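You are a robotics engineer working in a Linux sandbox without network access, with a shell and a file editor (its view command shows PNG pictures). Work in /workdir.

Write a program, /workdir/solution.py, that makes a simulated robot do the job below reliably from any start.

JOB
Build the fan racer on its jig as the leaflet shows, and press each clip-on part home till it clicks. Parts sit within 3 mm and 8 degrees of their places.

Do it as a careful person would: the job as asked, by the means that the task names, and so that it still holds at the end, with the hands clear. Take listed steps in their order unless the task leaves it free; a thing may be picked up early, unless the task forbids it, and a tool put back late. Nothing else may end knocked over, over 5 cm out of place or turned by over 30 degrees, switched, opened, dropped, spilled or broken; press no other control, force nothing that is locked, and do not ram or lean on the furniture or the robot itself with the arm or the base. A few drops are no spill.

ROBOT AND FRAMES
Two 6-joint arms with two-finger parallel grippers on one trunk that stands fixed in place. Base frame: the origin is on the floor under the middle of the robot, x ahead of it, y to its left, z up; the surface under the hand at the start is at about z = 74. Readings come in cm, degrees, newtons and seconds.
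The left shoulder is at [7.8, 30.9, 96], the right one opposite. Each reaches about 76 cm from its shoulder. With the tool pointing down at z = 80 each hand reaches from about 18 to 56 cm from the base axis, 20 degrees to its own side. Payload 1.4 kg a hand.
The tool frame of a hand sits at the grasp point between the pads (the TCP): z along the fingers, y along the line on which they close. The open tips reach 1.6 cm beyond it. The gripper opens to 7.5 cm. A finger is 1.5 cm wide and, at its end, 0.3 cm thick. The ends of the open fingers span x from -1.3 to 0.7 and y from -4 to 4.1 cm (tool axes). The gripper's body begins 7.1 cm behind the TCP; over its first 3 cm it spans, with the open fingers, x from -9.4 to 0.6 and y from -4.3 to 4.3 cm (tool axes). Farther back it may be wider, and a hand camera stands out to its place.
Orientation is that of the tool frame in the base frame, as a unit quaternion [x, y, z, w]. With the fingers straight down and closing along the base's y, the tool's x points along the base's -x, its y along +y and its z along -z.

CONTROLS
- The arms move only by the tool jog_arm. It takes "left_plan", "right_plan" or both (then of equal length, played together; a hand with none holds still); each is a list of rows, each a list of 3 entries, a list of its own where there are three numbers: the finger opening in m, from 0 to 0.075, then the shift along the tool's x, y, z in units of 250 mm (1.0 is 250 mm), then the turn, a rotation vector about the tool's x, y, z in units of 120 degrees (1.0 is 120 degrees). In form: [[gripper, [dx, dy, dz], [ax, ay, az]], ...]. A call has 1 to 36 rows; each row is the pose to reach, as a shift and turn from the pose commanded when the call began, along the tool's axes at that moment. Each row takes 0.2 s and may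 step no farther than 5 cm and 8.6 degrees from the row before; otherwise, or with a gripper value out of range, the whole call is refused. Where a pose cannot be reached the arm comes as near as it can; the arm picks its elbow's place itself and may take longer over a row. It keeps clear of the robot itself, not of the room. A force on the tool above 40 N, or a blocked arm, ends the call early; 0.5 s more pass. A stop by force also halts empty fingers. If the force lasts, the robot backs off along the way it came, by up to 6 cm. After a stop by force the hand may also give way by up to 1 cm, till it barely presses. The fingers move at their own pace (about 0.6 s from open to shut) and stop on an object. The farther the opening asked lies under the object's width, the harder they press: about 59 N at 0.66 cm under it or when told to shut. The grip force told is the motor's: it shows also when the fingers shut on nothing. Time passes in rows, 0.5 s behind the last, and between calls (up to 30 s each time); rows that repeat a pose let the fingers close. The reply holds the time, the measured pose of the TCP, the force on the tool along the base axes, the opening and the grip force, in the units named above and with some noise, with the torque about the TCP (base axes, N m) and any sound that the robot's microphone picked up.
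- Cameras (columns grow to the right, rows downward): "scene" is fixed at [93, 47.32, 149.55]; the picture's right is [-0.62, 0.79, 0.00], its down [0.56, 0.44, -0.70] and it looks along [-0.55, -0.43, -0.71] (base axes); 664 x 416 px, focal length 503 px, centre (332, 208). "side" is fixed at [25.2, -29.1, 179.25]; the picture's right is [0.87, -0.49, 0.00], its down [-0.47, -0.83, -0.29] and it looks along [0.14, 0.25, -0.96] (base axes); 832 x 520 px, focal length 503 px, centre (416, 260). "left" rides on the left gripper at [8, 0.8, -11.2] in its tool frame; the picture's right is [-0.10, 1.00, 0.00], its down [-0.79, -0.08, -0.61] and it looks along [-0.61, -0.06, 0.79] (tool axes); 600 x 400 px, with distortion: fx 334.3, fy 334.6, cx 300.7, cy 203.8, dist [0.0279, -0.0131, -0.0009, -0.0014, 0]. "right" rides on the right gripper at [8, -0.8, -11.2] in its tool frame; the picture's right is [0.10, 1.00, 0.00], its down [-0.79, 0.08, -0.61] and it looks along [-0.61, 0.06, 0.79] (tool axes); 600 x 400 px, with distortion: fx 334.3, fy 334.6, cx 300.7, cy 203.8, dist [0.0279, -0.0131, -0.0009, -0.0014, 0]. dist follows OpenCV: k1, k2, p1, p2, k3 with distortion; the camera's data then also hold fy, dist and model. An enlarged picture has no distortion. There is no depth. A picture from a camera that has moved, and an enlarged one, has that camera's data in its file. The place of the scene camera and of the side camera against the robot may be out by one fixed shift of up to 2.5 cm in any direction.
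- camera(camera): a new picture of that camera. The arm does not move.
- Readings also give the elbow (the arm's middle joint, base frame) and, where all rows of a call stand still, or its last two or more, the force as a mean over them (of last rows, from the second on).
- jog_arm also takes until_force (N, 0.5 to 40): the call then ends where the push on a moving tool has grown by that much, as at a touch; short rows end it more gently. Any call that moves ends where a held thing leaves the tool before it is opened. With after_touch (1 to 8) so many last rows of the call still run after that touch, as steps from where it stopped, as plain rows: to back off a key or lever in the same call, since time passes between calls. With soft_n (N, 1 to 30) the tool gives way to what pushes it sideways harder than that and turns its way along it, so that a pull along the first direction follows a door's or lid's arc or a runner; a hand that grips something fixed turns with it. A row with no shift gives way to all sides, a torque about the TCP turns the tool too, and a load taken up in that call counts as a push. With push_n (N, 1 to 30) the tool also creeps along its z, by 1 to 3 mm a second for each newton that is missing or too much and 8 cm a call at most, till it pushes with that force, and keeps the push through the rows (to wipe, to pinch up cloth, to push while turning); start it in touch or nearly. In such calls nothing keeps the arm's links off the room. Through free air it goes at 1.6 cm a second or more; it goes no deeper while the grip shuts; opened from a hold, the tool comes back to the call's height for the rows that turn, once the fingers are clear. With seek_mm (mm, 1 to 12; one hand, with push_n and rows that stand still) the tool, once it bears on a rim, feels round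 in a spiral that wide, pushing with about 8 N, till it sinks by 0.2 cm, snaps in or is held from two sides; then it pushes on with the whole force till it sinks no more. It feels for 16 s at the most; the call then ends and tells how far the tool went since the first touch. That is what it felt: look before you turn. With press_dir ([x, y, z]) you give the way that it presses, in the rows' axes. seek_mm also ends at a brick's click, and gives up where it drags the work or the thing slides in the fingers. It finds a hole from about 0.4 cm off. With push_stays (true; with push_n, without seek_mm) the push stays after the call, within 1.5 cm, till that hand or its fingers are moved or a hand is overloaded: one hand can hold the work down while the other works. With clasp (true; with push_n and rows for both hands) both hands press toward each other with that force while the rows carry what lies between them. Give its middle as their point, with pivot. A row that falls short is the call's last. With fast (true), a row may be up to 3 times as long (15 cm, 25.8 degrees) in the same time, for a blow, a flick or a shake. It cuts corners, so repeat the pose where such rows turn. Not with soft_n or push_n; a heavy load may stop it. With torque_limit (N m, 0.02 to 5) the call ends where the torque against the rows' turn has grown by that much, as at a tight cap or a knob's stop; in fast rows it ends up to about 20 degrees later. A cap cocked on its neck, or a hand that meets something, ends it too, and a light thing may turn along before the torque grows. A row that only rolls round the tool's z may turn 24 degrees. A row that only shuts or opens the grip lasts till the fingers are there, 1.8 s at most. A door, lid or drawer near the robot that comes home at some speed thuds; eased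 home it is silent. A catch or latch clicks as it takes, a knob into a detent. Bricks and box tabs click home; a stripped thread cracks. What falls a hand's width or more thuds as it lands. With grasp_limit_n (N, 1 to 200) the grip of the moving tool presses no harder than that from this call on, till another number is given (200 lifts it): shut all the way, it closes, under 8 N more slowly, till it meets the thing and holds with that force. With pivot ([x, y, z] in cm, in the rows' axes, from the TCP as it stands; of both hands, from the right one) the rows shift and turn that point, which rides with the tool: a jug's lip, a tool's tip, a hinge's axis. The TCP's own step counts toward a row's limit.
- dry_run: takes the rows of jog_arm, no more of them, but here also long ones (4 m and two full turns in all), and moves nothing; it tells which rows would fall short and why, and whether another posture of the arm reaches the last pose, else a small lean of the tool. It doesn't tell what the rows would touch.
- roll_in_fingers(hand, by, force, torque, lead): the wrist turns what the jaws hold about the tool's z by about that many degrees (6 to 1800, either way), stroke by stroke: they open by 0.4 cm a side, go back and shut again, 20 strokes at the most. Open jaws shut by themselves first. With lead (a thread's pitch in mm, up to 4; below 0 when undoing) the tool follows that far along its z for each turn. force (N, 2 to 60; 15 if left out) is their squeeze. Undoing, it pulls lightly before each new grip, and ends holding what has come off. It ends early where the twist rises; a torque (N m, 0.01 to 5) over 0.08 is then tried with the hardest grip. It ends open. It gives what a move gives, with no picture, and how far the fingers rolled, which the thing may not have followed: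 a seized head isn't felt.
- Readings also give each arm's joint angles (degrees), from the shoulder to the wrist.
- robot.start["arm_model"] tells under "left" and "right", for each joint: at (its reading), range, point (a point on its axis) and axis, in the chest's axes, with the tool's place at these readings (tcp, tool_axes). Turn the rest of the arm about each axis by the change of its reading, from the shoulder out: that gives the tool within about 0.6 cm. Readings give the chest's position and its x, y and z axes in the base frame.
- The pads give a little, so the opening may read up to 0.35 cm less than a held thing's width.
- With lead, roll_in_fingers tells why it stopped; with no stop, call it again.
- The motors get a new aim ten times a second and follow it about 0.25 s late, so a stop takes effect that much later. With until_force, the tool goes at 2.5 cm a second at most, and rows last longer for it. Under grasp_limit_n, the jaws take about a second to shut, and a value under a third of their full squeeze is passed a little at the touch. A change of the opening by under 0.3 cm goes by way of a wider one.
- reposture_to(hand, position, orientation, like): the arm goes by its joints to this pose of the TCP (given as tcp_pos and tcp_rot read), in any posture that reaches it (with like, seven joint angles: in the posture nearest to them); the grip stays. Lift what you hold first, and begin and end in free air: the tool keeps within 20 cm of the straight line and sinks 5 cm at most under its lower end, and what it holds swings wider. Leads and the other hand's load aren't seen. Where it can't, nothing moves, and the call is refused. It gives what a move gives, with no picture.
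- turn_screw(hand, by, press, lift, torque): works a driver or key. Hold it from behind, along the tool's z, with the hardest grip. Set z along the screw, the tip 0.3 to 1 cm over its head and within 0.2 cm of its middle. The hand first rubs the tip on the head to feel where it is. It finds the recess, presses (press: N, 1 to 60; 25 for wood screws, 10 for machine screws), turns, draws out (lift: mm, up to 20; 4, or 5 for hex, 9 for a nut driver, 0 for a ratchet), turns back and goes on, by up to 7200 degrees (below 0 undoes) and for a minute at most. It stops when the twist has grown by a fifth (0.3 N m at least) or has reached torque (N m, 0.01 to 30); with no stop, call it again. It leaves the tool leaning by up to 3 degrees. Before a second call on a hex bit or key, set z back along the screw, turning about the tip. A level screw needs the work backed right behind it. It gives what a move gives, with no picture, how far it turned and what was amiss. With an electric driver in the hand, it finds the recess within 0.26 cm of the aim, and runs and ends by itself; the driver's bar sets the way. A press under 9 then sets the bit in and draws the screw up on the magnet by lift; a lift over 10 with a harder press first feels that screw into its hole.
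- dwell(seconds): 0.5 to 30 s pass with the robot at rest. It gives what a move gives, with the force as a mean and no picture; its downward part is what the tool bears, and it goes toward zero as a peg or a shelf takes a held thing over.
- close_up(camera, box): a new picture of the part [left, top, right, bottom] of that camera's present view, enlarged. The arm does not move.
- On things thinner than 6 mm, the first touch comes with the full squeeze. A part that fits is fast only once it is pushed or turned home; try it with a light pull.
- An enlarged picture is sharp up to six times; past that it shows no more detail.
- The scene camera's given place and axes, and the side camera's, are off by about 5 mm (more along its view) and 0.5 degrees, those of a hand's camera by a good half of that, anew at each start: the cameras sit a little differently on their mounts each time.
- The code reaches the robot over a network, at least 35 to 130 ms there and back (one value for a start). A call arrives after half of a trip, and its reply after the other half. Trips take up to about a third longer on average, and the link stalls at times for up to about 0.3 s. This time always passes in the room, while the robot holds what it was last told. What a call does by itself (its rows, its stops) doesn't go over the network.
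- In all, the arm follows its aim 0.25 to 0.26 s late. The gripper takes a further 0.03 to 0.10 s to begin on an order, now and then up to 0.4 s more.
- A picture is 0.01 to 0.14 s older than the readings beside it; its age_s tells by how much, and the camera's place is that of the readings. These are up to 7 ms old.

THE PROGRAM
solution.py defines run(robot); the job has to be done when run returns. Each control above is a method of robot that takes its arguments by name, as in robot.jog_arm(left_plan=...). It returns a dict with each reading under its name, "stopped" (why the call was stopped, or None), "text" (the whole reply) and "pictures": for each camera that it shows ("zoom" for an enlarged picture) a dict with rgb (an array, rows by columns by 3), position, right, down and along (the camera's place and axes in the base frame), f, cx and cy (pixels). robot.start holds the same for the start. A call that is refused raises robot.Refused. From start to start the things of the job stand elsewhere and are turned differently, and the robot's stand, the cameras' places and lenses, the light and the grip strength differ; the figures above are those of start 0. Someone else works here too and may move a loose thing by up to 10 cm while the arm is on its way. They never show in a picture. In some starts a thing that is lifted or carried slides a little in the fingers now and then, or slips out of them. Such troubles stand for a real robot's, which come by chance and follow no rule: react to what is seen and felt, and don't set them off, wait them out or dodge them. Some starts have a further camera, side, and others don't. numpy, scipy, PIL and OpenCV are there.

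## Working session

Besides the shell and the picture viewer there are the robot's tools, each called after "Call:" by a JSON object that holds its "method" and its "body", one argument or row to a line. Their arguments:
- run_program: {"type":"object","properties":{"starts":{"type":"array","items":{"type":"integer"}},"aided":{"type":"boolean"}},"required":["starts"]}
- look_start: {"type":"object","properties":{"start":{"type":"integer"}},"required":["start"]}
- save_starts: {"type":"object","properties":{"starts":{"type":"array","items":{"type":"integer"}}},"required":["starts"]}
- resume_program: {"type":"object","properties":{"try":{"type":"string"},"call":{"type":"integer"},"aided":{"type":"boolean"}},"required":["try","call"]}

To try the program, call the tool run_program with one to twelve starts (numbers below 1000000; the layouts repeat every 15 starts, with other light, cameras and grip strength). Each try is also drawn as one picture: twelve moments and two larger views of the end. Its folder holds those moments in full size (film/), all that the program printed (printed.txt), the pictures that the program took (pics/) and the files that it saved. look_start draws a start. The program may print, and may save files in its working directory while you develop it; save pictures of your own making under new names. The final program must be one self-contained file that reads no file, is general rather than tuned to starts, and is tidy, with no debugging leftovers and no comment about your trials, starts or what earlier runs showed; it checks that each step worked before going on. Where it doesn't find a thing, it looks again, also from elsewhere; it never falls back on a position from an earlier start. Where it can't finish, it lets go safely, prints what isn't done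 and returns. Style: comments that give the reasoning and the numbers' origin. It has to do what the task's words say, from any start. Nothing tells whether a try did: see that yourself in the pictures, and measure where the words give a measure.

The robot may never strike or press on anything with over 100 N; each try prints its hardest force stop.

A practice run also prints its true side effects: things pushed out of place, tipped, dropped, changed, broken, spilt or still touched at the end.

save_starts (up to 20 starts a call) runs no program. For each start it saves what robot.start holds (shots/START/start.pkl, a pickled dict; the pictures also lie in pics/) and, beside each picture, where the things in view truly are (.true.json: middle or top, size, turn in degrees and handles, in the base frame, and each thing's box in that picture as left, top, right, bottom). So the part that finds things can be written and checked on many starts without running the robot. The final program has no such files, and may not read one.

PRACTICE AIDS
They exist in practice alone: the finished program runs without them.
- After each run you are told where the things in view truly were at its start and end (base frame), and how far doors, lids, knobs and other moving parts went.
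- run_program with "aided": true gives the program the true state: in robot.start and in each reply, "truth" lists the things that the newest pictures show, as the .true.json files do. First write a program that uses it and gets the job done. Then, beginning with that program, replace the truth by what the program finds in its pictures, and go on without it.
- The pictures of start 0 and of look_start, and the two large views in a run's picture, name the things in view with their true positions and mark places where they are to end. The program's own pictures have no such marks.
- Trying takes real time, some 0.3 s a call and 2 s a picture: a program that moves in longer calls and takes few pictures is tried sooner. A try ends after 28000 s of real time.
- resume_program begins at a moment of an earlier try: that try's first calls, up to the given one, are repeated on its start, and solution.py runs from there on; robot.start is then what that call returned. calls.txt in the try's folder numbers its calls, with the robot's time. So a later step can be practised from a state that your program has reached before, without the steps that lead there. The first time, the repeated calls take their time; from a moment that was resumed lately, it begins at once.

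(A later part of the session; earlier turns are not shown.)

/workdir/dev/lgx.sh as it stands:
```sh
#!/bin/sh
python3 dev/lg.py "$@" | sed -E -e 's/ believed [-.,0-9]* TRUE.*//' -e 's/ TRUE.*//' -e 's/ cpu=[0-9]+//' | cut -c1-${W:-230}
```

```bash
cd /workdir && cat src/i_run.py src/b_parts.py
```

```text
# ---------------------------------------------------------------------------------------------
# The job
# ---------------------------------------------------------------------------------------------
class Job(Hands):
    def __init__(self, robot):
        super().__init__(robot)
        self.grasps_of, self.searches = cache(Grasps), 0
        self.taken_by = self.taken_from = self.trouble = None

    def begin(self):
        """A fixed camera tells roughly where the mat is; all else is seen from the hands."""
        pictures = self.robot.start["pictures"]
        fixed = [camera for camera in ("scene", "side") if camera in pictures]
        self.lay_out(max((find_mat(pictures[camera]) for camera in fixed), key=lambda pair: pair[0])[1])
        space = self.space(unknown=apply(self.mat, [(-20, -48, 0), (22, 48, 0)]))
        for arm in self.arms[::-1]:
            self.calibrate(arm, space)
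        self.survey(self.mat[:3, 3], 100)
        self.lost.clear()

    def seat(self, step):
        """The propeller goes on the shaft, wherever the motor has come to lie in its tray; all else has its place on the chassis."""
        kind, seat = STEPS[step]
        if kind != "propeller":
            return self.car @ seat
        motor = self.one("motor")
        return motor.node.T @ inv(STEPS[motor.step][1]) @ seat

    def seat_near(self, part, step):
        """The seat of a step, turned as near to a part as it leaves free."""
        return min(self.seat(step) @ KINDS[part.kind].spins, key=lambda T: apart(T, part.node.T)[1])

    def loose(self, kind):
        """The loose parts of a kind. One that was lost is looked for near its last place, and then all over the table."""
        while self.lost:
            point = self.lost.pop()
            if self.missing():
                self.survey(point, 13)
        if not any(part.kind == kind and part.step is None for part in self.parts) and self.searches < 4:
            self.searches += 1
            self.parts = [part for part in self.parts if part.sure or part.step is not None]     # one may have been taken for another
            self.survey(self.mat[:3, 3], 100)
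        found = [part for part in self.parts if part.kind == kind and part.step is None]
        if not found:
            self.shunned.clear()
            raise Trouble(f"no {kind} is to be found")
        return found

    def route(self, part, seat, *without, **options):
        return Route(self.arms, self.space(part, *without), self.mat, part, self.grasps_of(part.kind), seat, **options)

    def askew(self, route):
        """Where no good grasp fits a part as it lies, one may fit a little askew."""
        part, options = route.part, [(route.start[0] - 12, route)]
        for (axis, degrees), sign in product(((EX, 12), (EY, 12), (EZ, 15), (EX, 24), (EY, 24), (EZ, 30)), BOTH):
            turned = shift(*part.shape.middle) @ turn(axis, sign * degrees) @ shift(*-part.shape.middle)
            other = self.route(part, route.seat, keep_from=route.keep_from, askew=turned)
            options.append((other.start[0] + degrees / 2, other))
        cost, route = min(options, key=lambda option: option[0])
        self.log(" askew", [round(min(o[0], 99)) for o in options])  #D
        if not np.isfinite(cost):
            raise Trouble(f"the {part.kind} can't be gripped where it lies")
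        return route

    def put_aside(self, route):
        """The route of a loose part that had better be put aside before the one of this route is taken, if there is one."""
        part, seat = route.part, route.seat
        ends = [part.centre, seat[:3, 3]]
        distance = lambda other: norm(ends - other.centre, axis=1).min() - other.shape.radius
        near = sorted((other for other in self.parts if other is not part and other.step is None and distance(other) < 9), key=distance)
        free = route.start[0] > 17 and near and self.route(part, seat, *near)
        if not free or not free.start[0] < route.start[0] - 8:
            return None
        other = min(near[:4], key=lambda other: min(self.route(part, seat, other).start[0], 1000) + distance(other) / 10)
        self.log(" aside", other.kind)  #D
        if not other.sure:
            self.inspect(other)
        body = apply(free.first_stance, BULK_POINTS.mean(0) * (1, 1, 0.7))
        return self.route(other, self.car @ next(T for kind, T in STEPS if kind == other.kind), keep_from=[*ends, body])

    def carry(self, step=None):
        """Brings the held part to the seat of a step, or else to a place on the mat; tells whether it is home."""
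        arm, part, route = self.arm, self.held, self.taken_by
        for _ in range(5):
            plan = route.goal(arm, self.stance(np.eye(4)), self.grasp, step is not None)
            goal, at_seat = plan or (self.taken_from, False)
            self.travel(arm, self.stance(goal @ shift(0, 0, 4) if at_seat else moved(goal, 3 * EZ)))
            if self.look_held():
                continue
            if not at_seat:
                if route.direct and step is not None:
                    self.log(" (not direct after all)", end="")  #D
                    route.grasps.blame(self.grasp)
                    part.detours += 1
                self.set_down(goal)
                return False
            spin = inv(route.seat) @ goal
            with self.steadying(part, self.stance(goal)):
                if self.insert(lambda: self.seat(step) @ spin):
                    return True
            route.grasps.blame(self.grasp)
            step = None
        raise Trouble(f"the {part.kind} keeps sliding in the fingers")

    def fetch(self, route, step=None):
        self.take(route)
        self.taken_by, self.taken_from = route, route.part.node.T
        self.check(self.arm.move(moved(self.arm.tool, 4 * EZ)))
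        return self.carry(step)

    def empty_hand(self):
        """Sets down what is still held after a mishap; if that fails too, where it was taken from, and unseen."""
        if self.held and not self.guarded(self.carry) and self.held:
            self.travel(self.arm, self.stance(moved(self.taken_from, 3 * EZ)))
            self.look()
            self.set_down(self.taken_from)

    def gauge(self, part, seat):
        """Measures a part that lies in its bay from three sides, as one view doesn't tell a tilt of two degrees."""
        views, part.node = [], Node(seat)
        for _ in range(3):
            view = self.look_at(part.centre, part.shape.radius, views)
            views.append(self.closer(view, part.centre, part.shape.radius + 0.8))
            views[-1].eye = Node(view.eye.T, 0.05, 0.1)
        part.node, part.weight = Node(seat, spread=spread_of((1, 3, 3), (0.2, 0.12, 0.15), seat[:3, :3])), 1.0
        fit = Fit(views, self.things, (0.5, 0.25, 0.12, 0.06))
        self.watch(fit, views)  #D
        self.log(f" gauge {fit.support(part)[0]:.2f}", self.show(gap(inv(seat) @ part.node.T, np.eye(4))), self.shots)  #D
        part.node, part.weight = Node(part.node.T), 0
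        return fit.support(part)[0]

    def accept(self, part, step):
        """Takes a part as done if it is seen in its seat. Pegs and cradles leave it no way to be a little off;
        in a bay, one end may rest on the rim. One that has clicked serves as a landmark from then on."""
        kind, seat = KINDS[part.kind], self.seat_near(part, step)
        cm, degrees = kind.off(part.node.T, seat)
        self.log(f" accept {cm:.2f} {degrees:.1f}", self.show(gap(inv(seat) @ part.node.T, np.eye(4))), self.shots)  #D
        fine = cm < 0.55 and degrees < 10 or part.clipped and self.robot.clicks > self.clips_due
        if fine and kind.snug:
            seen = self.gauge(part, seat) > 0.2
            heights = apply(inv(seat) @ part.node.T, (2 * EX, -2 * EX))[:, 2]
            fine = seen and heights.max() < 0.16 and np.ptp(heights) < 0.13
        if fine:
            part.step = step
            part.node, part.weight = Node(seat if kind.clips else part.node.T), 0.5 * kind.clips
        return fine

    def mend(self, step):
        """Sees to it that as many clips hold as there are parts with one. The ear doesn't tell which one has popped.
        First come those that never clicked, then what the step's part sits on, then those nearest to it; the
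        propeller late, as pressing it takes both hands. All are pressed lightly before any is pressed hard."""
        clipping = [part for part in self.parts if part.step is not None and KINDS[part.kind].clips]
        host, point = KINDS[STEPS[step][0]].host, self.seat(step)[:3, 3]
        clipping.sort(key=lambda part: (part.clipped, part.kind != host, norm(part.node.T[:3, 3] - point) + 6 * (part.kind == "propeller")))
        for part, hard in [(part, False) for part in clipping[:3]] + [(part, part.kind not in ("lamp", "propeller")) for part in clipping]:
            if self.robot.clicks < self.clips_due:
                self.prod(part, (4, 8, 12) if hard else (3, 6))
        for part in clipping:       # one may have come off its pegs
            if self.robot.clicks < self.clips_due:
                step, part.step, part.weight, part.clipped = part.step, None, 0, False
                self.inspect(part)
                self.accept(part, step)

    def attempt(self, step):
        """One go at a step: it may get the part to its seat, or only nearer to that."""
        kind = STEPS[step][0]
        if kind == "propeller":     # the clamp may have shifted the motor; the looks with the propeller in hand refine this
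            motor = self.one("motor")
            if not motor.node.free:
                self.gauge(motor, self.seat(motor.step))
                motor.node, motor.weight = Node(motor.node.T, spread=spread_of(0.5, 0.04)), 1.0
        candidates, seat = self.loose(kind), self.seat(step)
        part = candidates[0]
        if len(candidates) > 1:
            part = min(candidates, key=lambda p: min(self.route(p, seat).start[0], 1000) * (norm(p.centre - seat[:3, 3]) > 2.5))
        if not part.sure:
            self.inspect(part)
            if self.lost or norm(part.node.T[:3, 3] - seat[:3, 3]) < 0.55 and self.accept(part, step):
                return
        part.clipped = False
        route = self.route(part, seat)
        route = self.put_aside(route) or route
        if route.start[0] > 38:
            route = self.askew(route)
        if self.fetch(route, step if route.part is part else None):
            support = self.measure(part, Node(self.seat_near(part, step), 0.15, 2))
            self.log(f" end {support:.2f}", end="")  #D
            if support > 0.2 or self.robot.clicks > self.clips_due:
                self.accept(part, step)

    def guarded(self, action, *arguments):
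        """Tells whether an action went without a mishap; after one, the hand is got clear."""
        try:
            action(*arguments)
            return True
        except (Trouble, self.robot.refused) as trouble:
            self.log(" TROUBLE", trouble, self.shots)  #D
            self.trouble = trouble
        with suppress(self.robot.refused):
            self.recover()
        return False

    @property
    def left(self):
        return [step for step in range(len(STEPS)) if all(part.step != step for part in self.parts)]

    @property
    def done(self):
        return not self.left and self.robot.clicks >= self.clips_due

    def work(self):
        """Goes at the first step that isn't done, again and again; twelve goes at one step are the most."""
        goes, step = [0] * len(STEPS), 0
        while goes[step] < 12 and not self.done:
            if self.guarded(self.empty_hand) and self.guarded(self.mend, step) and self.left and self.robot.clicks >= self.clips_due:
                step = self.left[0]
                if not goes[step]: self.log(f"STEP {step} {STEPS[step][0]} t={self.arm.reply['time']:.0f} cpu={time.process_time():.0f}")  #D
                self.guarded(self.attempt, step)
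            goes[step] += 1

    def leave(self):
        self.empty_hand()
        for arm in self.arms:
            self.park(arm, self.space())


def run(robot):
    job = Job(robot)
    if any(job.guarded(job.begin) for _ in range(3)):
        job.work()
    if not any(job.guarded(job.leave) for _ in range(3)) and job.held:
        job.arm.grip(WIDEST)
    if job.done:
        print("The fan racer is built.")
        return
    print("Not fitted:", ", ".join(STEPS[step][0] for step in job.left) or "nothing")
    print(f"{job.robot.clicks} of {job.clips_due} fitted clips are home. The last mishap: {job.trouble}")


def across(axis, low, high=None, slack=0.035, dislike=0):
    """A pair of faces to pinch: a frame whose z is the axis across them, their heights in it, how far
    a spot may lie from these to count as a part of them, and what speaks against them."""
    return pose(aligning(unit(axis), EZ)), low, -low if high is None else high, slack, dislike


def turns(axis, count):
    return np.array([turn(axis, 360 * k / count) for k in range(count)])


class Kind:
    """What is to be known about one kind of part.

    pinches: its pairs of faces; alike: the turns that leave it looking the same; lead: how far over its
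    seat it first meets the car; axis: the one that it is round about; spins: the turns that its seat leaves
    free; drop: how far over its seat it may be let go; snug: the force along its x that slides it off the
    rim of its bay and against the other wall; host: the part that it sits on; tabs: how much of its
    width a finger may slip past; leans: the ways it may be held as it goes in."""

    def __init__(self, paint, pinches, alike=turns(EZ, 2), lead=0.8, clips=True, axis=None, spins=None, drop=0.0, snug=0,
                 host=None, tabs=0.0, leans=turns(EZ, 1)):
        self.paint, self.pinches, self.alike, self.lead, self.clips, self.axis = paint, pinches, alike, lead, clips, axis
        self.spins, self.drop, self.snug = alike if spins is None else spins, drop, snug
        self.host, self.tabs, self.leans = host, tabs, leans

    def righted(self, T):
        """A round part's pose, rolled till its z is uppermost."""
        if self.axis is None or self.axis[2]:
            return T
        up = T[2, :3] - self.axis * (T[2, :3] @ self.axis)
        return T @ turn(self.axis, deg(np.arctan2(np.cross(EZ, up) @ self.axis, up[2])))

    def rolled_as(self, T, other):
        """A round part's pose, rolled as it is in another one; the pictures don't tell."""
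        return T if self.axis is None else pose(aligning(other[:3, :3] @ self.axis, T[:3, :3] @ self.axis) @ other[:3, :3], T[:3, 3])

    def off(self, A, B):
        """How far the pose A is from the nearest look-alike of B, in cm and degrees."""
        between = (inv(A) @ B @ self.alike)[:, :3, :3]
        cosine = (np.trace(between, axis1=1, axis2=2) - 1) / 2 if self.axis is None else between @ self.axis @ self.axis
        return norm(A[:3, 3] - B[:3, 3]), deg(np.arccos(np.clip(cosine.max(), -1, 1)))

    def same(self, A, B):
        cm, degrees = self.off(A, B)
        return cm < 0.6 and degrees < 25


AS_IT_IS = turns(EZ, 1)
ROLLED = np.array([yaw @ turn(EY, roll) for yaw in turns(EZ, 2) for roll in (0, -20, 20, -40, 40)])
# Leant by 6 degrees the battery still fits its bay, and the arm reaches 2.5 cm farther.
LEANT = np.array([shift(0, 0.04 * s, 0.14 * abs(s)) @ turn(EX, 6 * s) for s in (0, -1, 1)])
# Disliked are the pinches that leave a finger next to no room at the seat, as between the keeper and a tyre.
KINDS = dict(
    wheels=Kind(BLACK, [across(EX, -WHEEL)], ROLLED, 0.75, clips=False, axis=EY),
    keeper=Kind(BLUE, [across(EX, -1.395), across(EY, -1.4, dislike=3), across(EZ, 0, 1.49)]),
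    battery=Kind(PRINT, [across(EX, -2.43, 2.44, dislike=1), across(EY, -1.32), across(EZ, 0, 1.68)], AS_IT_IS, 0.7,
                 clips=False, drop=0.2, snug=-8, leans=LEANT),
    jumper=Kind(RED, [across(EX, -0.7), across(EY, -1.3), across(EZ, 0, 1.97)]),
    strap=Kind(BLACK, [across(EX, -0.8), across(EY, -2.41)]),
    bumper=Kind(ORANGE, [across(EX, -1.2), across(EY, -2.89), across(EZ, 0, 1.25)]),
    lamp=Kind(YELLOW, [across(EX, -0.75, slack=0.05)], turns(EZ, 20), 0.75, axis=EZ, host="bumper"),
    pylon=Kind(ORANGE, [across(EX, -2.26), across(EY, -2.1), across(EX, -1.8), across(EY, -1.29)], AS_IT_IS),
    motor=Kind(STEEL, [across(EY, -MOTOR_RADIUS), across(EX, -2.48, 1.885, dislike=3)], AS_IT_IS, 1.0,
               clips=False, axis=EX, drop=0.3, snug=3, host="pylon", tabs=0.6),
    clamp=Kind(BLUE, [across(EX, -0.9), across(EY, -2.1)], drop=0.35, host="pylon"),
    propeller=Kind(PINK, [], turns(EZ, 3), 1.0, spins=turns(EZ, 36), host="pylon"),
    fin=Kind(ORANGE, [across(EX, -1.06), across(EY, -0.1), across(EY, -0.8), across(EX, -0.9, 2.38)], AS_IT_IS),
    guard=Kind(BLACK, [across(EX, -0.59)], AS_IT_IS))

# The leaflet's steps in their order: each part with its seat on the chassis. The far lamp goes on before
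# the near one, over which the fingers pass, and the fin before the guard, which would be in their way.
STEPS = [("wheels", shift(AXLES[0], 0, 0.6)), ("wheels", shift(AXLES[1], 0, 0.6)),
         ("keeper", shift(AXLES[0], 0, 0)), ("keeper", shift(AXLES[1], 0, 0)),
         ("battery", shift(-4.52, 0, 0)), ("jumper", shift(-0.7, 0, 0)), ("strap", shift(-4.5, 0, 0)),
         ("bumper", shift(-12.4, 0, 0)), ("lamp", shift(-12.4, 1.9, 1.25)), ("lamp", shift(-12.4, -1.9, 1.25)),
         ("pylon", shift(5.6, 0, 0)), ("motor", shift(5.6, 0, 3.0 + MOTOR_RADIUS)), ("clamp", shift(5.6, 0, 3.23)),
         ("propeller", shift(7.95, 0, 3.0 + MOTOR_RADIUS) @ turn(EY, 90)),
         ("fin", shift(11.85, 0, 0)), ("guard", shift(10, 0, 0))]
```

Call:
{"method": "run_program", "body": {
  "starts": [33,36,38,40,41,42,43,44,30,34,35,39],
  "aided": true
}}

```text
start 33: the program ran to its end; ended at 1710 s after 1268 calls; force stops 0; side effects: none; picture: runs/029_start33/film.png
truly, at the start (base frame, cm): racer wheel set middle [41.0, 39.3, 76.6], turned 176.0 degrees; racer wheel set middle [50.6, 15.8, 77.1], turned -167.0 degrees; racer battery middle [40.2, -0.4, 76.0], turned -173.0 degrees; racer motor middle [65.5, -30.8, 76.6], turned -180.0 degrees; axle keeper middle [43.4, 29.1, 75.9], turned -5.0 degrees; axle keeper middle [51.8, 1.4, 75.9], turned 11.0 degrees; bumper middle [55.7, 38.5, 75.5], turned 90.0 degrees; marker lamp middle [38.0, 31.1, 74.9], turned -95.0 degrees; marker lamp middle [66.1, 35.1, 76.1], turned -70.0 degrees; battery strap middle [40.3, -7.6, 75.8], turned 77.0 degrees; power jumper middle [69.9, 2.3, 76.2], turned 150.0 degrees; motor pylon middle [60.5, -16.7, 77.2], turned 5.0 degrees; motor clamp middle [38.8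, -19.6, 76.1], turned 102.0 degrees; pink propeller middle [56.2, -30.0, 76.7], turned -90.0 degrees; fan guard middle [55.0, -22.0, 79.4], turned -90.0 degrees; tail fin middle [46.1, -12.1, 78.9], turned -11.0 degrees
truly, at the end (base frame, cm): racer wheel set middle [59.9, 9.0, 77.2], turned 90.0 degrees; racer wheel set middle [59.9, -2.0, 77.2], turned 90.0 degrees; racer battery middle [60.0, 4.6, 77.4], turned -90.0 degrees; racer motor middle [60.0, -6.1, 81.0], turned 172.0 degrees; axle keeper middle [60.1, 9.0, 77.4], turned -90.0 degrees; axle keeper middle [60.0, -2.0, 77.4], turned -90.0 degrees; bumper middle [60.1, 12.4, 77.6], turned -90.0 degrees; marker lamp middle [62.0, 12.4, 78.8], turned -107.0 degrees; marker lamp middle [58.2, 12.4, 78.8], turned -71.0 degrees; battery strap middle [60.0, 4.5, 77.7], turned 90.0 degrees; power jumper middle [60.0, 0.7, 77.6], turned 88.0 degrees; motor pylon middle [60.0, -5.6, 78.6], turned -90.0 degrees; motor clamp middle [60.0, -5.6, 81.3], turned 89.0 degrees; pink propeller middle [60.0, -8.7, 80.5], turned 177.0 degrees; fan guard middle [60.0, -10.0, 80.8], turned -91.0 degrees; tail fin middle [60.0, -12.5, 80.3], turned -91.0 degrees
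The fan racer is built.

start 36: the program ran to its end; ended at 1534 s after 1334 calls; force stops 0; side effects: none; picture: runs/029_start36/film.png
truly, at the start (base frame, cm): racer wheel set middle [35.6, 30.3, 75.9], turned 82.0 degrees; racer wheel set middle [37.9, 21.9, 77.1], turned 10.0 degrees; racer battery middle [28.5, -8.1, 75.7], turned 117.0 degrees; racer motor middle [55.5, -40.8, 76.6], turned -180.0 degrees; axle keeper middle [46.0, 8.9, 75.9], turned 112.0 degrees; axle keeper middle [44.4, 27.7, 75.6], turned -129.0 degrees; bumper middle [28.8, 17.2, 76.0], turned -95.0 degrees; marker lamp middle [30.9, -21.2, 76.1], turned -133.0 degrees; marker lamp middle [60.5, -9.3, 76.1], turned -23.0 degrees; battery strap middle [59.2, -24.2, 76.3], turned 77.0 degrees; power jumper middle [30.1, -41.0, 76.2], turned 152.0 degrees; motor pylon middle [29.6, -33.9, 77.2], turned -149.0 degrees; motor clamp middle [43.4, -11.1, 76.7], turned 176.0 degrees; pink propeller middle [46.2, -40.0, 76.7], turned -90.0 degrees; fan guard middle [45.0, -32.0, 79.4], turned -90.0 degrees; tail fin middle [37.5, -9.0, 78.9], turned 133.0 degrees
truly, at the end (base frame, cm): racer wheel set middle [50.2, -11.9, 77.2], turned 90.0 degrees; racer wheel set middle [49.8, -0.9, 77.2], turned 90.0 degrees; racer battery middle [28.3, -8.1, 75.6], turned 114.0 degrees; racer motor middle [55.5, -40.8, 76.6], turned -180.0 degrees; axle keeper middle [50.0, -1.0, 77.4], turned 89.0 degrees; axle keeper middle [50.0, -12.0, 77.4], turned -89.0 degrees; bumper middle [28.7, 17.2, 76.0], turned -95.0 degrees; marker lamp middle [30.9, -21.2, 76.1], turned -133.0 degrees; marker lamp middle [60.5, -9.3, 76.1], turned -23.0 degrees; battery strap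 middle [59.2, -24.2, 76.3], turned 77.0 degrees; power jumper middle [30.1, -41.0, 76.2], turned 152.0 degrees; motor pylon middle [29.6, -33.9, 77.2], turned -149.0 degrees; motor clamp middle [43.4, -11.1, 76.7], turned 176.0 degrees; pink propeller middle [46.2, -40.0, 76.7], turned -90.0 degrees; fan guard middle [45.0, -32.0, 79.4], turned -90.0 degrees; tail fin middle [35.8, -6.0, 75.7], turned -124.0 degrees
Not fitted: battery, jumper, strap, bumper, lamp, lamp, pylon, motor, clamp, propeller, fin, guard
2 of 2 fitted clips are home. The last mishap: None

start 38: the program ran to its end; ended at 2133 s after 1648 calls; force stops 0; side effects: none; picture: runs/029_start38/film.png
truly, at the start (base frame, cm): racer wheel set middle [30.9, 32.5, 76.6], turned 95.0 degrees; racer wheel set middle [57.9, 10.5, 77.1], turned 110.0 degrees; racer battery middle [42.5, 9.1, 76.0], turned -21.0 degrees; racer motor middle [55.5, -30.8, 76.6], turned -180.0 degrees; axle keeper middle [39.2, 38.7, 75.4], turned -34.0 degrees; axle keeper middle [32.7, 14.5, 75.9], turned -39.0 degrees; bumper middle [47.3, 38.3, 75.5], turned -90.0 degrees; marker lamp middle [58.5, 17.3, 76.1], turned -177.0 degrees; marker lamp middle [40.1, 26.7, 76.1], turned 170.0 degrees; battery strap middle [35.1, -22.1, 76.3], turned -152.0 degrees; power jumper middle [41.4, -6.6, 76.2], turned 38.0 degrees; motor pylon middle [33.3, -36.0, 77.2], turned 36.0 degrees; motor clamp middle [40.2, -16.7, 76.7], turned 141.0 degrees; pink propeller middle [46.2, -30.0, 76.7], turned -90.0 degrees; fan guard middle [45.0, -22.0, 79.4], turned -90.0 degrees; tail fin middle [32.4, -9.9, 78.9], turned 49.0 degrees
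truly, at the end (base frame, cm): racer wheel set middle [49.9, -1.8, 77.2], turned 90.0 degrees; racer wheel set middle [49.9, 9.2, 77.2], turned 90.0 degrees; racer battery middle [50.0, 4.7, 77.4], turned -90.0 degrees; racer motor middle [49.9, -5.8, 81.0], turned 180.0 degrees; axle keeper middle [50.1, -1.8, 77.4], turned -90.0 degrees; axle keeper middle [50.1, 9.2, 77.4], turned -90.0 degrees; bumper middle [50.1, 12.6, 77.6], turned 92.0 degrees; marker lamp middle [48.2, 12.5, 78.8], turned 156.0 degrees; marker lamp middle [52.0, 12.6, 78.8], turned -159.0 degrees; battery strap middle [50.1, 4.7, 77.7], turned -90.0 degrees; power jumper middle [50.1, 0.9, 77.6], turned 89.0 degrees; motor pylon middle [50.1, -5.4, 78.6], turned -90.0 degrees; motor clamp middle [50.1, -5.4, 81.3], turned -90.0 degrees; pink propeller middle [55.6, -12.0, 75.8], turned 104.0 degrees; fan guard middle [39.5, -14.8, 79.4], turned 0.0 degrees; tail fin middle [32.5, -9.8, 78.9], turned 49.0 degrees
Not fitted: pylon, propeller, fin, guard
8 of 8 fitted clips are home. The last mishap: the pylon isn't where it was thought to be

start 40: the program ran to its end; ended at 1421 s after 1041 calls; force stops 0; side effects: none; picture: runs/029_start40/film.png
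truly, at the start (base frame, cm): racer wheel set middle [57.9, 39.3, 77.1], turned -171.0 degrees; racer wheel set middle [46.0, 44.9, 76.5], turned -151.0 degrees; racer battery middle [58.1, -13.7, 76.0], turned -100.0 degrees; racer motor middle [60.5, -25.8, 76.6], turned -180.0 degrees; axle keeper middle [44.6, 29.9, 75.9], turned 157.0 degrees; axle keeper middle [36.9, 2.7, 75.9], turned 153.0 degrees; bumper middle [52.2, 41.2, 76.2], turned 10.0 degrees; marker lamp middle [36.2, 15.5, 76.1], turned 112.0 degrees; marker lamp middle [64.2, 1.1, 76.1], turned 42.0 degrees; battery strap middle [32.3, 36.9, 74.8], turned -177.0 degrees; power jumper middle [32.9, -17.6, 74.7], turned -27.0 degrees; motor pylon middle [36.2, -10.9, 77.2], turned 32.0 degrees; motor clamp middle [64.8, 8.2, 76.7], turned 106.0 degrees; pink propeller middle [51.2, -25.0, 76.7], turned -90.0 degrees; fan guard middle [50.0, -17.0, 79.4], turned -90.0 degrees; tail fin middle [46.4, -33.8, 77.7], turned 162.0 degrees
truly, at the end (base frame, cm): racer wheel set middle [54.9, 3.0, 77.2], turned 90.0 degrees; racer wheel set middle [54.9, 14.0, 77.2], turned -90.0 degrees; racer battery middle [54.9, 9.5, 77.4], turned -90.0 degrees; racer motor middle [54.9, -1.0, 81.0], turned 174.0 degrees; axle keeper middle [55.0, 14.0, 77.4], turned 89.0 degrees; axle keeper middle [55.0, 3.0, 77.4], turned -90.0 degrees; bumper middle [55.0, 17.4, 77.6], turned -90.0 degrees; marker lamp middle [56.9, 17.4, 78.8], turned -71.0 degrees; marker lamp middle [53.1, 17.4, 78.8], turned 17.0 degrees; battery strap middle [55.0, 9.5, 77.7], turned 90.0 degrees; power jumper middle [55.0, 5.7, 77.6], turned -90.0 degrees; motor pylon middle [55.0, -0.6, 78.6], turned -90.0 degrees; motor clamp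 middle [55.0, -0.6, 81.3], turned 90.0 degrees; pink propeller middle [55.1, -3.6, 80.5], turned -179.0 degrees; fan guard middle [55.0, -5.0, 80.8], turned -89.0 degrees; tail fin middle [55.0, -7.5, 80.3], turned -91.0 degrees
The fan racer is built.

start 41: the program ran to its end; ended at 1477 s after 1048 calls; force stops 0; side effects: none; picture: runs/029_start41/film.png
truly, at the start (base frame, cm): racer wheel set middle [69.2, 26.7, 76.6], turned 134.0 degrees; racer wheel set middle [49.8, 10.8, 77.1], turned 173.0 degrees; racer battery middle [46.9, 26.0, 76.0], turned 90.0 degrees; racer motor middle [65.5, -40.8, 76.6], turned -180.0 degrees; axle keeper middle [70.1, 7.0, 75.9], turned 174.0 degrees; axle keeper middle [40.9, 10.9, 75.9], turned 81.0 degrees; bumper middle [56.3, 25.9, 76.2], turned -128.0 degrees; marker lamp middle [54.1, -8.7, 76.1], turned 165.0 degrees; marker lamp middle [66.5, 8.1, 76.1], turned -79.0 degrees; battery strap middle [43.3, -11.9, 76.3], turned 176.0 degrees; power jumper middle [43.9, 0.4, 76.2], turned 3.0 degrees; motor pylon middle [40.9, -44.9, 77.2], turned 141.0 degrees; motor clamp middle [39.4, -21.9, 76.1], turned 52.0 degrees; pink propeller middle [56.2, -40.0, 76.7], turned -90.0 degrees; fan guard middle [55.0, -32.0, 79.4], turned -90.0 degrees; tail fin middle [49.0, -6.6, 78.9], turned 100.0 degrees
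truly, at the end (base frame, cm): racer wheel set middle [59.8, -12.0, 77.2], turned 90.0 degrees; racer wheel set middle [59.9, -1.0, 77.2], turned -90.0 degrees; racer battery middle [60.0, -5.5, 77.4], turned -90.0 degrees; racer motor middle [59.9, -16.0, 81.0], turned 171.0 degrees; axle keeper middle [60.0, -12.0, 77.4], turned 90.0 degrees; axle keeper middle [60.1, -1.0, 77.4], turned 89.0 degrees; bumper middle [60.1, 2.4, 77.6], turned -91.0 degrees; marker lamp middle [58.2, 2.4, 78.8], turned 121.0 degrees; marker lamp middle [62.0, 2.4, 78.8], turned -106.0 degrees; battery strap middle [60.0, -5.5, 77.7], turned 90.0 degrees; power jumper middle [60.0, -9.3, 77.6], turned -91.0 degrees; motor pylon middle [60.0, -15.6, 78.6], turned -92.0 degrees; motor clamp middle [60.0, -15.6, 81.3], turned 88.0 degrees; pink propeller middle [60.0, -18.6, 80.5], turned 178.0 degrees; fan guard middle [60.0, -20.0, 80.8], turned -91.0 degrees; tail fin middle [59.9, -22.5, 80.3], turned -91.0 degrees
The fan racer is built.

start 42: the program ran to its end; ended at 1190 s after 918 calls; force stops 0; side effects: none; picture: runs/029_start42/film.png
truly, at the start (base frame, cm): racer wheel set middle [58.1, 8.5, 77.1], turned 33.0 degrees; racer wheel set middle [36.0, 9.2, 77.1], turned 142.0 degrees; racer battery middle [28.9, -14.3, 75.9], turned -37.0 degrees; racer motor middle [55.5, -25.8, 76.6], turned -180.0 degrees; axle keeper middle [45.7, 40.7, 75.9], turned 5.0 degrees; axle keeper middle [31.1, 37.2, 75.9], turned 23.0 degrees; bumper middle [27.6, 28.4, 75.0], turned 8.0 degrees; marker lamp middle [60.4, 34.1, 76.1], turned -69.0 degrees; marker lamp middle [57.5, 22.3, 76.1], turned 158.0 degrees; battery strap middle [41.0, 21.3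, 76.3], turned 66.0 degrees; power jumper middle [48.5, -33.6, 75.0], turned -53.0 degrees; motor pylon middle [60.8, -28.8, 77.2], turned 103.0 degrees; motor clamp middle [39.7, -24.4, 76.7], turned -140.0 degrees; pink propeller middle [46.2, -25.0, 76.7], turned -90.0 degrees; fan guard middle [45.0, -17.0, 79.4], turned -90.0 degrees; tail fin middle [38.5, -31.0, 78.9], turned 16.0 degrees
truly, at the end (base frame, cm): racer wheel set middle [49.8, 3.0, 77.2], turned 90.0 degrees; racer wheel set middle [49.8, 14.0, 77.2], turned -90.0 degrees; racer battery middle [49.9, 9.6, 77.4], turned -90.0 degrees; racer motor middle [49.9, -1.0, 81.0], turned 174.0 degrees; axle keeper middle [50.0, 3.0, 77.4], turned -90.0 degrees; axle keeper middle [50.0, 14.0, 77.4], turned 91.0 degrees; bumper middle [49.9, 17.4, 77.6], turned 90.0 degrees; marker lamp middle [48.0, 17.4, 78.8], turned 126.0 degrees; marker lamp middle [51.8, 17.4, 78.8], turned -22.0 degrees; battery strap middle [50.0, 9.5, 77.7], turned -90.0 degrees; power jumper middle [50.0, 5.7, 77.6], turned 90.0 degrees; motor pylon middle [50.0, -0.6, 78.6], turned -90.0 degrees; motor clamp middle [50.0, -0.6, 81.3], turned -90.0 degrees; pink propeller middle [50.0, -3.6, 80.5], turned -179.0 degrees; fan guard middle [50.0, -5.0, 80.8], turned -90.0 degrees; tail fin middle [50.1, -7.5, 80.3], turned -90.0 degrees
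The fan racer is built.

start 43: the program ran to its end; ended at 1571 s after 1212 calls; force stops 0; side effects: none; picture: runs/029_start43/film.png
truly, at the start (base frame, cm): racer wheel set middle [49.9, 27.7, 77.1], turned -123.0 degrees; racer wheel set middle [61.7, 26.6, 76.6], turned 89.0 degrees; racer battery middle [44.9, 20.5, 76.0], turned -46.0 degrees; racer motor middle [55.5, -35.8, 76.6], turned -180.0 degrees; axle keeper middle [36.1, 29.3, 75.9], turned 179.0 degrees; axle keeper middle [57.1, 5.8, 75.9], turned 28.0 degrees; bumper middle [27.6, 27.0, 75.0], turned 13.0 degrees; marker lamp middle [63.3, 19.9, 74.9], turned -179.0 degrees; marker lamp middle [43.0, 27.2, 76.1], turned 113.0 degrees; battery strap middle [43.6, 5.1, 76.3], turned 149.0 degrees; power jumper middle [31.3, 14.7, 76.2], turned -29.0 degrees; motor pylon middle [65.3, -29.1, 75.8], turned -78.0 degrees; motor clamp middle [35.1, -40.7, 76.7], turned -84.0 degrees; pink propeller middle [46.2, -35.0, 76.7], turned -90.0 degrees; fan guard middle [45.0, -27.0, 79.4], turned -90.0 degrees; tail fin middle [39.0, -21.6, 78.9], turned -115.0 degrees
truly, at the end (base frame, cm): racer wheel set middle [49.9, 4.0, 77.2], turned -91.0 degrees; racer wheel set middle [49.8, -7.0, 77.2], turned 89.0 degrees; racer battery middle [50.0, -0.4, 77.4], turned -90.0 degrees; racer motor middle [50.0, -11.0, 81.0], turned 179.0 degrees; axle keeper middle [50.0, 4.1, 77.4], turned 90.0 degrees; axle keeper middle [50.0, -6.9, 77.4], turned 89.0 degrees; bumper middle [50.0, 7.5, 77.6], turned -90.0 degrees; marker lamp middle [48.1, 7.5, 78.8], turned 152.0 degrees; marker lamp middle [51.9, 7.5, 78.8], turned -44.0 degrees; battery strap middle [50.0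, -0.4, 77.7], turned -90.0 degrees; power jumper middle [50.0, -4.2, 77.6], turned -91.0 degrees; motor pylon middle [50.0, -10.5, 78.6], turned -90.0 degrees; motor clamp middle [50.0, -10.5, 81.3], turned 90.0 degrees; pink propeller middle [51.5, -16.8, 77.1], turned 94.0 degrees; fan guard middle [35.5, -15.2, 79.4], turned -120.0 degrees; tail fin middle [39.0, -21.6, 78.9], turned -115.0 degrees
Not fitted: propeller, fin, guard
9 of 9 fitted clips are home. The last mishap: the propeller can't be gripped where it lies

start 44: the program ran to its end; ended at 1279 s after 938 calls; force stops 0; side effects: none; picture: runs/029_start44/film.png
truly, at the start (base frame, cm): racer wheel set middle [41.7, 30.4, 77.1], turned 77.0 degrees; racer wheel set middle [62.1, 14.4, 77.1], turned -72.0 degrees; racer battery middle [39.7, 8.7, 76.0], turned 17.0 degrees; racer motor middle [60.5, -35.8, 76.6], turned -180.0 degrees; axle keeper middle [48.9, 29.3, 75.9], turned -44.0 degrees; axle keeper middle [33.4, -2.6, 75.4], turned -177.0 degrees; bumper middle [56.8, 34.6, 75.0], turned -64.0 degrees; marker lamp middle [65.8, 4.8, 76.1], turned 20.0 degrees; marker lamp middle [63.6, -4.2, 76.1], turned 4.0 degrees; battery strap middle [47.7, -1.8, 76.3], turned 160.0 degrees; power jumper middle [41.4, 18.1, 76.2], turned 120.0 degrees; motor pylon middle [64.4, -44.3, 76.5], turned 65.0 degrees; motor clamp middle [37.9, -35.7, 76.7], turned -21.0 degrees; pink propeller middle [51.2, -35.0, 76.7], turned -90.0 degrees; fan guard middle [50.0, -27.0, 79.4], turned -90.0 degrees; tail fin middle [40.2, -41.6, 78.9], turned -1.0 degrees
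truly, at the end (base frame, cm): racer wheel set middle [54.8, 4.0, 77.2], turned 90.0 degrees; racer wheel set middle [54.8, -7.0, 77.2], turned -90.0 degrees; racer battery middle [54.9, -0.5, 77.4], turned -90.0 degrees; racer motor middle [55.0, -11.0, 81.0], turned 169.0 degrees; axle keeper middle [55.0, 4.0, 77.4], turned -91.0 degrees; axle keeper middle [55.0, -7.0, 77.4], turned 89.0 degrees; bumper middle [55.0, 7.4, 77.6], turned -90.0 degrees; marker lamp middle [56.9, 7.4, 78.8], turned 40.0 degrees; marker lamp middle [53.1, 7.4, 78.8], turned 1.0 degrees; battery strap middle [55.0, -0.5, 77.7], turned -90.0 degrees; power jumper middle [55.0, -4.3, 77.6], turned 89.0 degrees; motor pylon middle [55.0, -10.6, 78.6], turned -90.0 degrees; motor clamp middle [55.0, -10.6, 81.3], turned 90.0 degrees; pink propeller middle [55.0, -13.6, 80.5], turned 176.0 degrees; fan guard middle [55.0, -15.0, 80.8], turned -91.0 degrees; tail fin middle [55.0, -17.5, 80.3], turned -90.0 degrees
The fan racer is built.

start 30: the program ran to its end; ended at 1452 s after 1073 calls; force stops 1, the hardest at 40 N; side effects: none; picture: runs/029_start30/film.png
truly, at the start (base frame, cm): racer wheel set middle [35.4, 36.5, 76.6], turned 177.0 degrees; racer wheel set middle [43.2, 37.4, 76.6], turned 122.0 degrees; racer battery middle [46.4, 15.6, 76.0], turned -143.0 degrees; racer motor middle [60.5, -30.8, 76.6], turned -180.0 degrees; axle keeper middle [39.1, 5.2, 75.9], turned -171.0 degrees; axle keeper middle [36.0, 27.9, 75.9], turned 4.0 degrees; bumper middle [63.0, 11.9, 76.2], turned 43.0 degrees; marker lamp middle [47.9, 0.7, 76.1], turned 125.0 degrees; marker lamp middle [46.2, 20.2, 76.1], turned -173.0 degrees; battery strap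 middle [35.7, 17.7, 76.3], turned -119.0 degrees; power jumper middle [49.7, 4.2, 76.2], turned -106.0 degrees; motor pylon middle [69.1, -25.8, 76.0], turned 158.0 degrees; motor clamp middle [49.6, -37.7, 76.1], turned 34.0 degrees; pink propeller middle [51.2, -30.0, 76.7], turned -90.0 degrees; fan guard middle [50.0, -22.0, 79.4], turned -90.0 degrees; tail fin middle [40.3, -45.3, 74.5], turned 179.0 degrees
truly, at the end (base frame, cm): racer wheel set middle [54.8, -2.0, 77.2], turned -90.0 degrees; racer wheel set middle [54.8, 9.0, 77.2], turned 90.0 degrees; racer battery middle [55.0, 4.5, 77.4], turned -90.0 degrees; racer motor middle [54.9, -6.0, 81.0], turned 174.0 degrees; axle keeper middle [55.0, -2.0, 77.4], turned 90.0 degrees; axle keeper middle [55.0, 9.0, 77.4], turned 90.0 degrees; bumper middle [55.0, 12.4, 77.6], turned -90.0 degrees; marker lamp middle [53.1, 12.4, 78.8], turned 148.0 degrees; marker lamp middle [56.9, 12.4, 78.8], turned 1.0 degrees; battery strap middle [55.0, 4.5, 77.7], turned 90.0 degrees; power jumper middle [55.0, 0.7, 77.6], turned -90.0 degrees; motor pylon middle [55.0, -5.6, 78.6], turned -90.0 degrees; motor clamp middle [55.0, -5.6, 81.3], turned 90.0 degrees; pink propeller middle [55.0, -8.6, 80.5], turned 178.0 degrees; fan guard middle [55.0, -10.0, 80.8], turned -90.0 degrees; tail fin middle [55.0, -12.5, 80.3], turned -90.0 degrees
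The fan racer is built.

start 34: the program ran to its end; ended at 842 s after 598 calls; force stops 0; side effects: none; picture: runs/029_start34/film.png
truly, at the start (base frame, cm): racer wheel set middle [43.9, 26.7, 76.6], turned 30.0 degrees; racer wheel set middle [57.7, 16.1, 77.1], turned -128.0 degrees; racer battery middle [37.0, -11.7, 76.0], turned -65.0 degrees; racer motor middle [55.5, -40.8, 76.6], turned -180.0 degrees; axle keeper middle [31.4, -11.7, 75.9], turned -159.0 degrees; axle keeper middle [39.5, 11.4, 75.9], turned 167.0 degrees; bumper middle [39.2, -1.0, 76.2], turned 96.0 degrees; marker lamp middle [55.7, 3.3, 76.1], turned -154.0 degrees; marker lamp middle [56.6, 29.3, 74.9], turned 19.0 degrees; battery strap middle [41.3, 5.3, 76.3], turned 29.0 degrees; power jumper middle [35.5, -49.8, 74.7], turned 152.0 degrees; motor pylon middle [59.1, -18.0, 77.2], turned -156.0 degrees; motor clamp middle [32.6, -26.9, 76.7], turned -57.0 degrees; pink propeller middle [46.2, -40.0, 76.7], turned -90.0 degrees; fan guard middle [45.0, -32.0, 79.4], turned -90.0 degrees; tail fin middle [32.8, -42.2, 78.9], turned -44.0 degrees
truly, at the end (base frame, cm): racer wheel set middle [50.0, -12.0, 77.2], turned 91.0 degrees; racer wheel set middle [49.8, -0.9, 77.2], turned -90.0 degrees; racer battery middle [49.9, -5.4, 77.4], turned -90.0 degrees; racer motor middle [55.5, -40.8, 76.6], turned -180.0 degrees; axle keeper middle [50.0, -1.0, 77.4], turned 90.0 degrees; axle keeper middle [50.0, -12.0, 77.4], turned 90.0 degrees; bumper middle [39.2, -1.0, 76.2], turned 96.0 degrees; marker lamp middle [55.7, 3.3, 76.1], turned -154.0 degrees; marker lamp middle [56.6, 29.3, 74.9], turned 19.0 degrees; battery strap middle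 [41.3, 5.3, 76.3], turned 29.0 degrees; power jumper middle [36.9, -21.7, 76.2], turned -89.0 degrees; motor pylon middle [59.1, -18.0, 77.2], turned -156.0 degrees; motor clamp middle [34.0, -34.8, 76.7], turned -59.0 degrees; pink propeller middle [46.2, -40.0, 76.7], turned -90.0 degrees; fan guard middle [45.0, -32.0, 79.4], turned -90.0 degrees; tail fin middle [32.8, -42.2, 78.9], turned -44.0 degrees
Not fitted: jumper, strap, bumper, lamp, lamp, pylon, motor, clamp, propeller, fin, guard
2 of 2 fitted clips are home. The last mishap: the fingers don't get to the jumper

start 35: the program ran to its end; ended at 1325 s after 891 calls; force stops 0; side effects: none; picture: runs/029_start35/film.png
truly, at the start (base frame, cm): racer wheel set middle [44.9, 8.7, 77.1], turned 37.0 degrees; racer wheel set middle [52.7, 41.1, 77.1], turned -98.0 degrees; racer battery middle [48.1, 20.0, 76.0], turned 106.0 degrees; racer motor middle [60.5, -25.8, 76.6], turned -180.0 degrees; axle keeper middle [32.8, 22.1, 75.3], turned 76.0 degrees; axle keeper middle [33.8, 15.7, 75.6], turned -138.0 degrees; bumper middle [37.3, 43.8, 75.6], turned 106.0 degrees; marker lamp middle [59.7, 14.9, 76.1], turned -97.0 degrees; marker lamp middle [48.6, -1.2, 76.1], turned -36.0 degrees; battery strap middle [44.6, -26.3, 76.3], turned 32.0 degrees; power jumper middle [63.1, -6.3, 76.2], turned -126.0 degrees; motor pylon middle [41.6, -16.9, 77.2], turned 132.0 degrees; motor clamp middle [37.5, -4.4, 76.7], turned -58.0 degrees; pink propeller middle [51.2, -25.0, 76.7], turned -90.0 degrees; fan guard middle [50.0, -17.0, 79.4], turned -90.0 degrees; tail fin middle [67.8, -21.8, 77.7], turned -140.0 degrees
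truly, at the end (base frame, cm): racer wheel set middle [55.0, 14.0, 77.2], turned 90.0 degrees; racer wheel set middle [54.9, 3.0, 77.2], turned -91.0 degrees; racer battery middle [55.0, 9.5, 77.4], turned -90.0 degrees; racer motor middle [60.5, -25.8, 76.6], turned -180.0 degrees; axle keeper middle [55.0, 3.0, 77.4], turned 90.0 degrees; axle keeper middle [55.0, 14.0, 77.4], turned -90.0 degrees; bumper middle [55.1, 17.4, 77.6], turned 88.0 degrees; marker lamp middle [40.6, 1.9, 76.1], turned 8.0 degrees; marker lamp middle [57.0, 17.4, 78.8], turned -19.0 degrees; battery strap middle [55.0, 9.5, 77.7], turned 90.0 degrees; power jumper middle [55.0, 5.7, 77.6], turned 90.0 degrees; motor pylon middle [41.6, -16.9, 77.2], turned 132.0 degrees; motor clamp middle [37.5, -4.4, 76.7], turned -58.0 degrees; pink propeller middle [51.2, -25.0, 76.7], turned -90.0 degrees; fan guard middle [50.0, -17.0, 79.4], turned -90.0 degrees; tail fin middle [67.8, -21.8, 77.7], turned -140.0 degrees
Not fitted: lamp, pylon, motor, clamp, propeller, fin, guard
6 of 6 fitted clips are home. The last mishap: the lamp isn't where it was thought to be

start 39: the program ran to its end; ended at 1812 s after 1406 calls; force stops 0; side effects: none; picture: runs/029_start39/film.png
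truly, at the start (base frame, cm): racer wheel set middle [58.3, 8.2, 77.1], turned -41.0 degrees; racer wheel set middle [47.3, 34.4, 76.6], turned 163.0 degrees; racer battery middle [34.9, -10.5, 76.0], turned -95.0 degrees; racer motor middle [55.5, -35.8, 76.6], turned -180.0 degrees; axle keeper middle [28.0, 31.4, 75.4], turned 146.0 degrees; axle keeper middle [59.4, -12.4, 75.9], turned 139.0 degrees; bumper middle [30.9, 10.9, 76.2], turned -34.0 degrees; marker lamp middle [53.0, 20.9, 76.1], turned -30.0 degrees; marker lamp middle [57.0, 29.2, 76.1], turned -81.0 degrees; battery strap middle [29.6, 2.6, 75.8], turned -117.0 degrees; power jumper middle [40.3, -32.3, 76.2], turned -130.0 degrees; motor pylon middle [58.7, -28.0, 77.2], turned -36.0 degrees; motor clamp middle [50.5, -20.2, 76.7], turned 89.0 degrees; pink propeller middle [46.2, -35.0, 76.7], turned -90.0 degrees; fan guard middle [45.0, -27.0, 79.4], turned -90.0 degrees; tail fin middle [30.9, -19.6, 78.9], turned -46.0 degrees
truly, at the end (base frame, cm): racer wheel set middle [49.9, -7.0, 77.2], turned -90.0 degrees; racer wheel set middle [50.3, 4.0, 77.2], turned 90.0 degrees; racer battery middle [50.1, -0.5, 77.4], turned -90.0 degrees; racer motor middle [50.0, -11.0, 81.0], turned 175.0 degrees; axle keeper middle [50.0, -7.0, 77.4], turned 90.0 degrees; axle keeper middle [50.1, 4.0, 77.4], turned 90.0 degrees; bumper middle [50.1, 7.4, 77.6], turned 90.0 degrees; marker lamp middle [52.0, 7.4, 78.8], turned 115.0 degrees; marker lamp middle [48.2, 7.4, 78.8], turned -109.0 degrees; battery strap middle [50.0, -0.5, 77.7], turned -90.0 degrees; power jumper middle [50.0, -4.3, 77.6], turned -90.0 degrees; motor pylon middle [50.0, -10.6, 78.6], turned -89.0 degrees; motor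 clamp middle [50.0, -10.6, 81.3], turned 91.0 degrees; pink propeller middle [50.2, -13.6, 80.5], turned -179.0 degrees; fan guard middle [50.0, -15.0, 80.8], turned -91.0 degrees; tail fin middle [50.0, -17.5, 80.3], turned -91.0 degrees
The fan racer is built.
```

```bash
cd /workdir && cp -r src src_run029 && cat dev/lgy.sh && ls runs/029_start36 | head -20 && grep -n "STEP\|TROUBLE\|END" runs/029_start36/log.txt | cut -c1-200
```

```text
#!/bin/sh
# compact log: RUN from to max
W=${W:-200} dev/lgx.sh "$@" | grep -v '^ inspect.*2 views sup \.[3-9]' | grep -v '^ *$' | sed -E 's/ g[0-9.]*\/[0-9]* g/ g/; s/ in hand [^ ]* / ih /; s/ accept (\S+ \S+) .*/ accept \1/; s/ open \S+ jump / jump /'
calls.txt
film
film.png
log.txt
pics
printed.txt
solution.py
w001_0.jpg
w002_0.jpg
w003_0.jpg
w004_0.jpg
w005_0.jpg
w006_0.jpg
w007_0.jpg
w008_0.jpg
w009_0.jpg
w010_0.jpg
w011_0.jpg
w012_0.jpg
w013_0.jpg
4:STEP 0 wheels t=109 cpu=10
10:STEP 1 wheels t=159 cpu=17
16:STEP 2 keeper t=221 cpu=20
22:STEP 3 keeper t=291 cpu=28
103:END cpu 113.164914917
```

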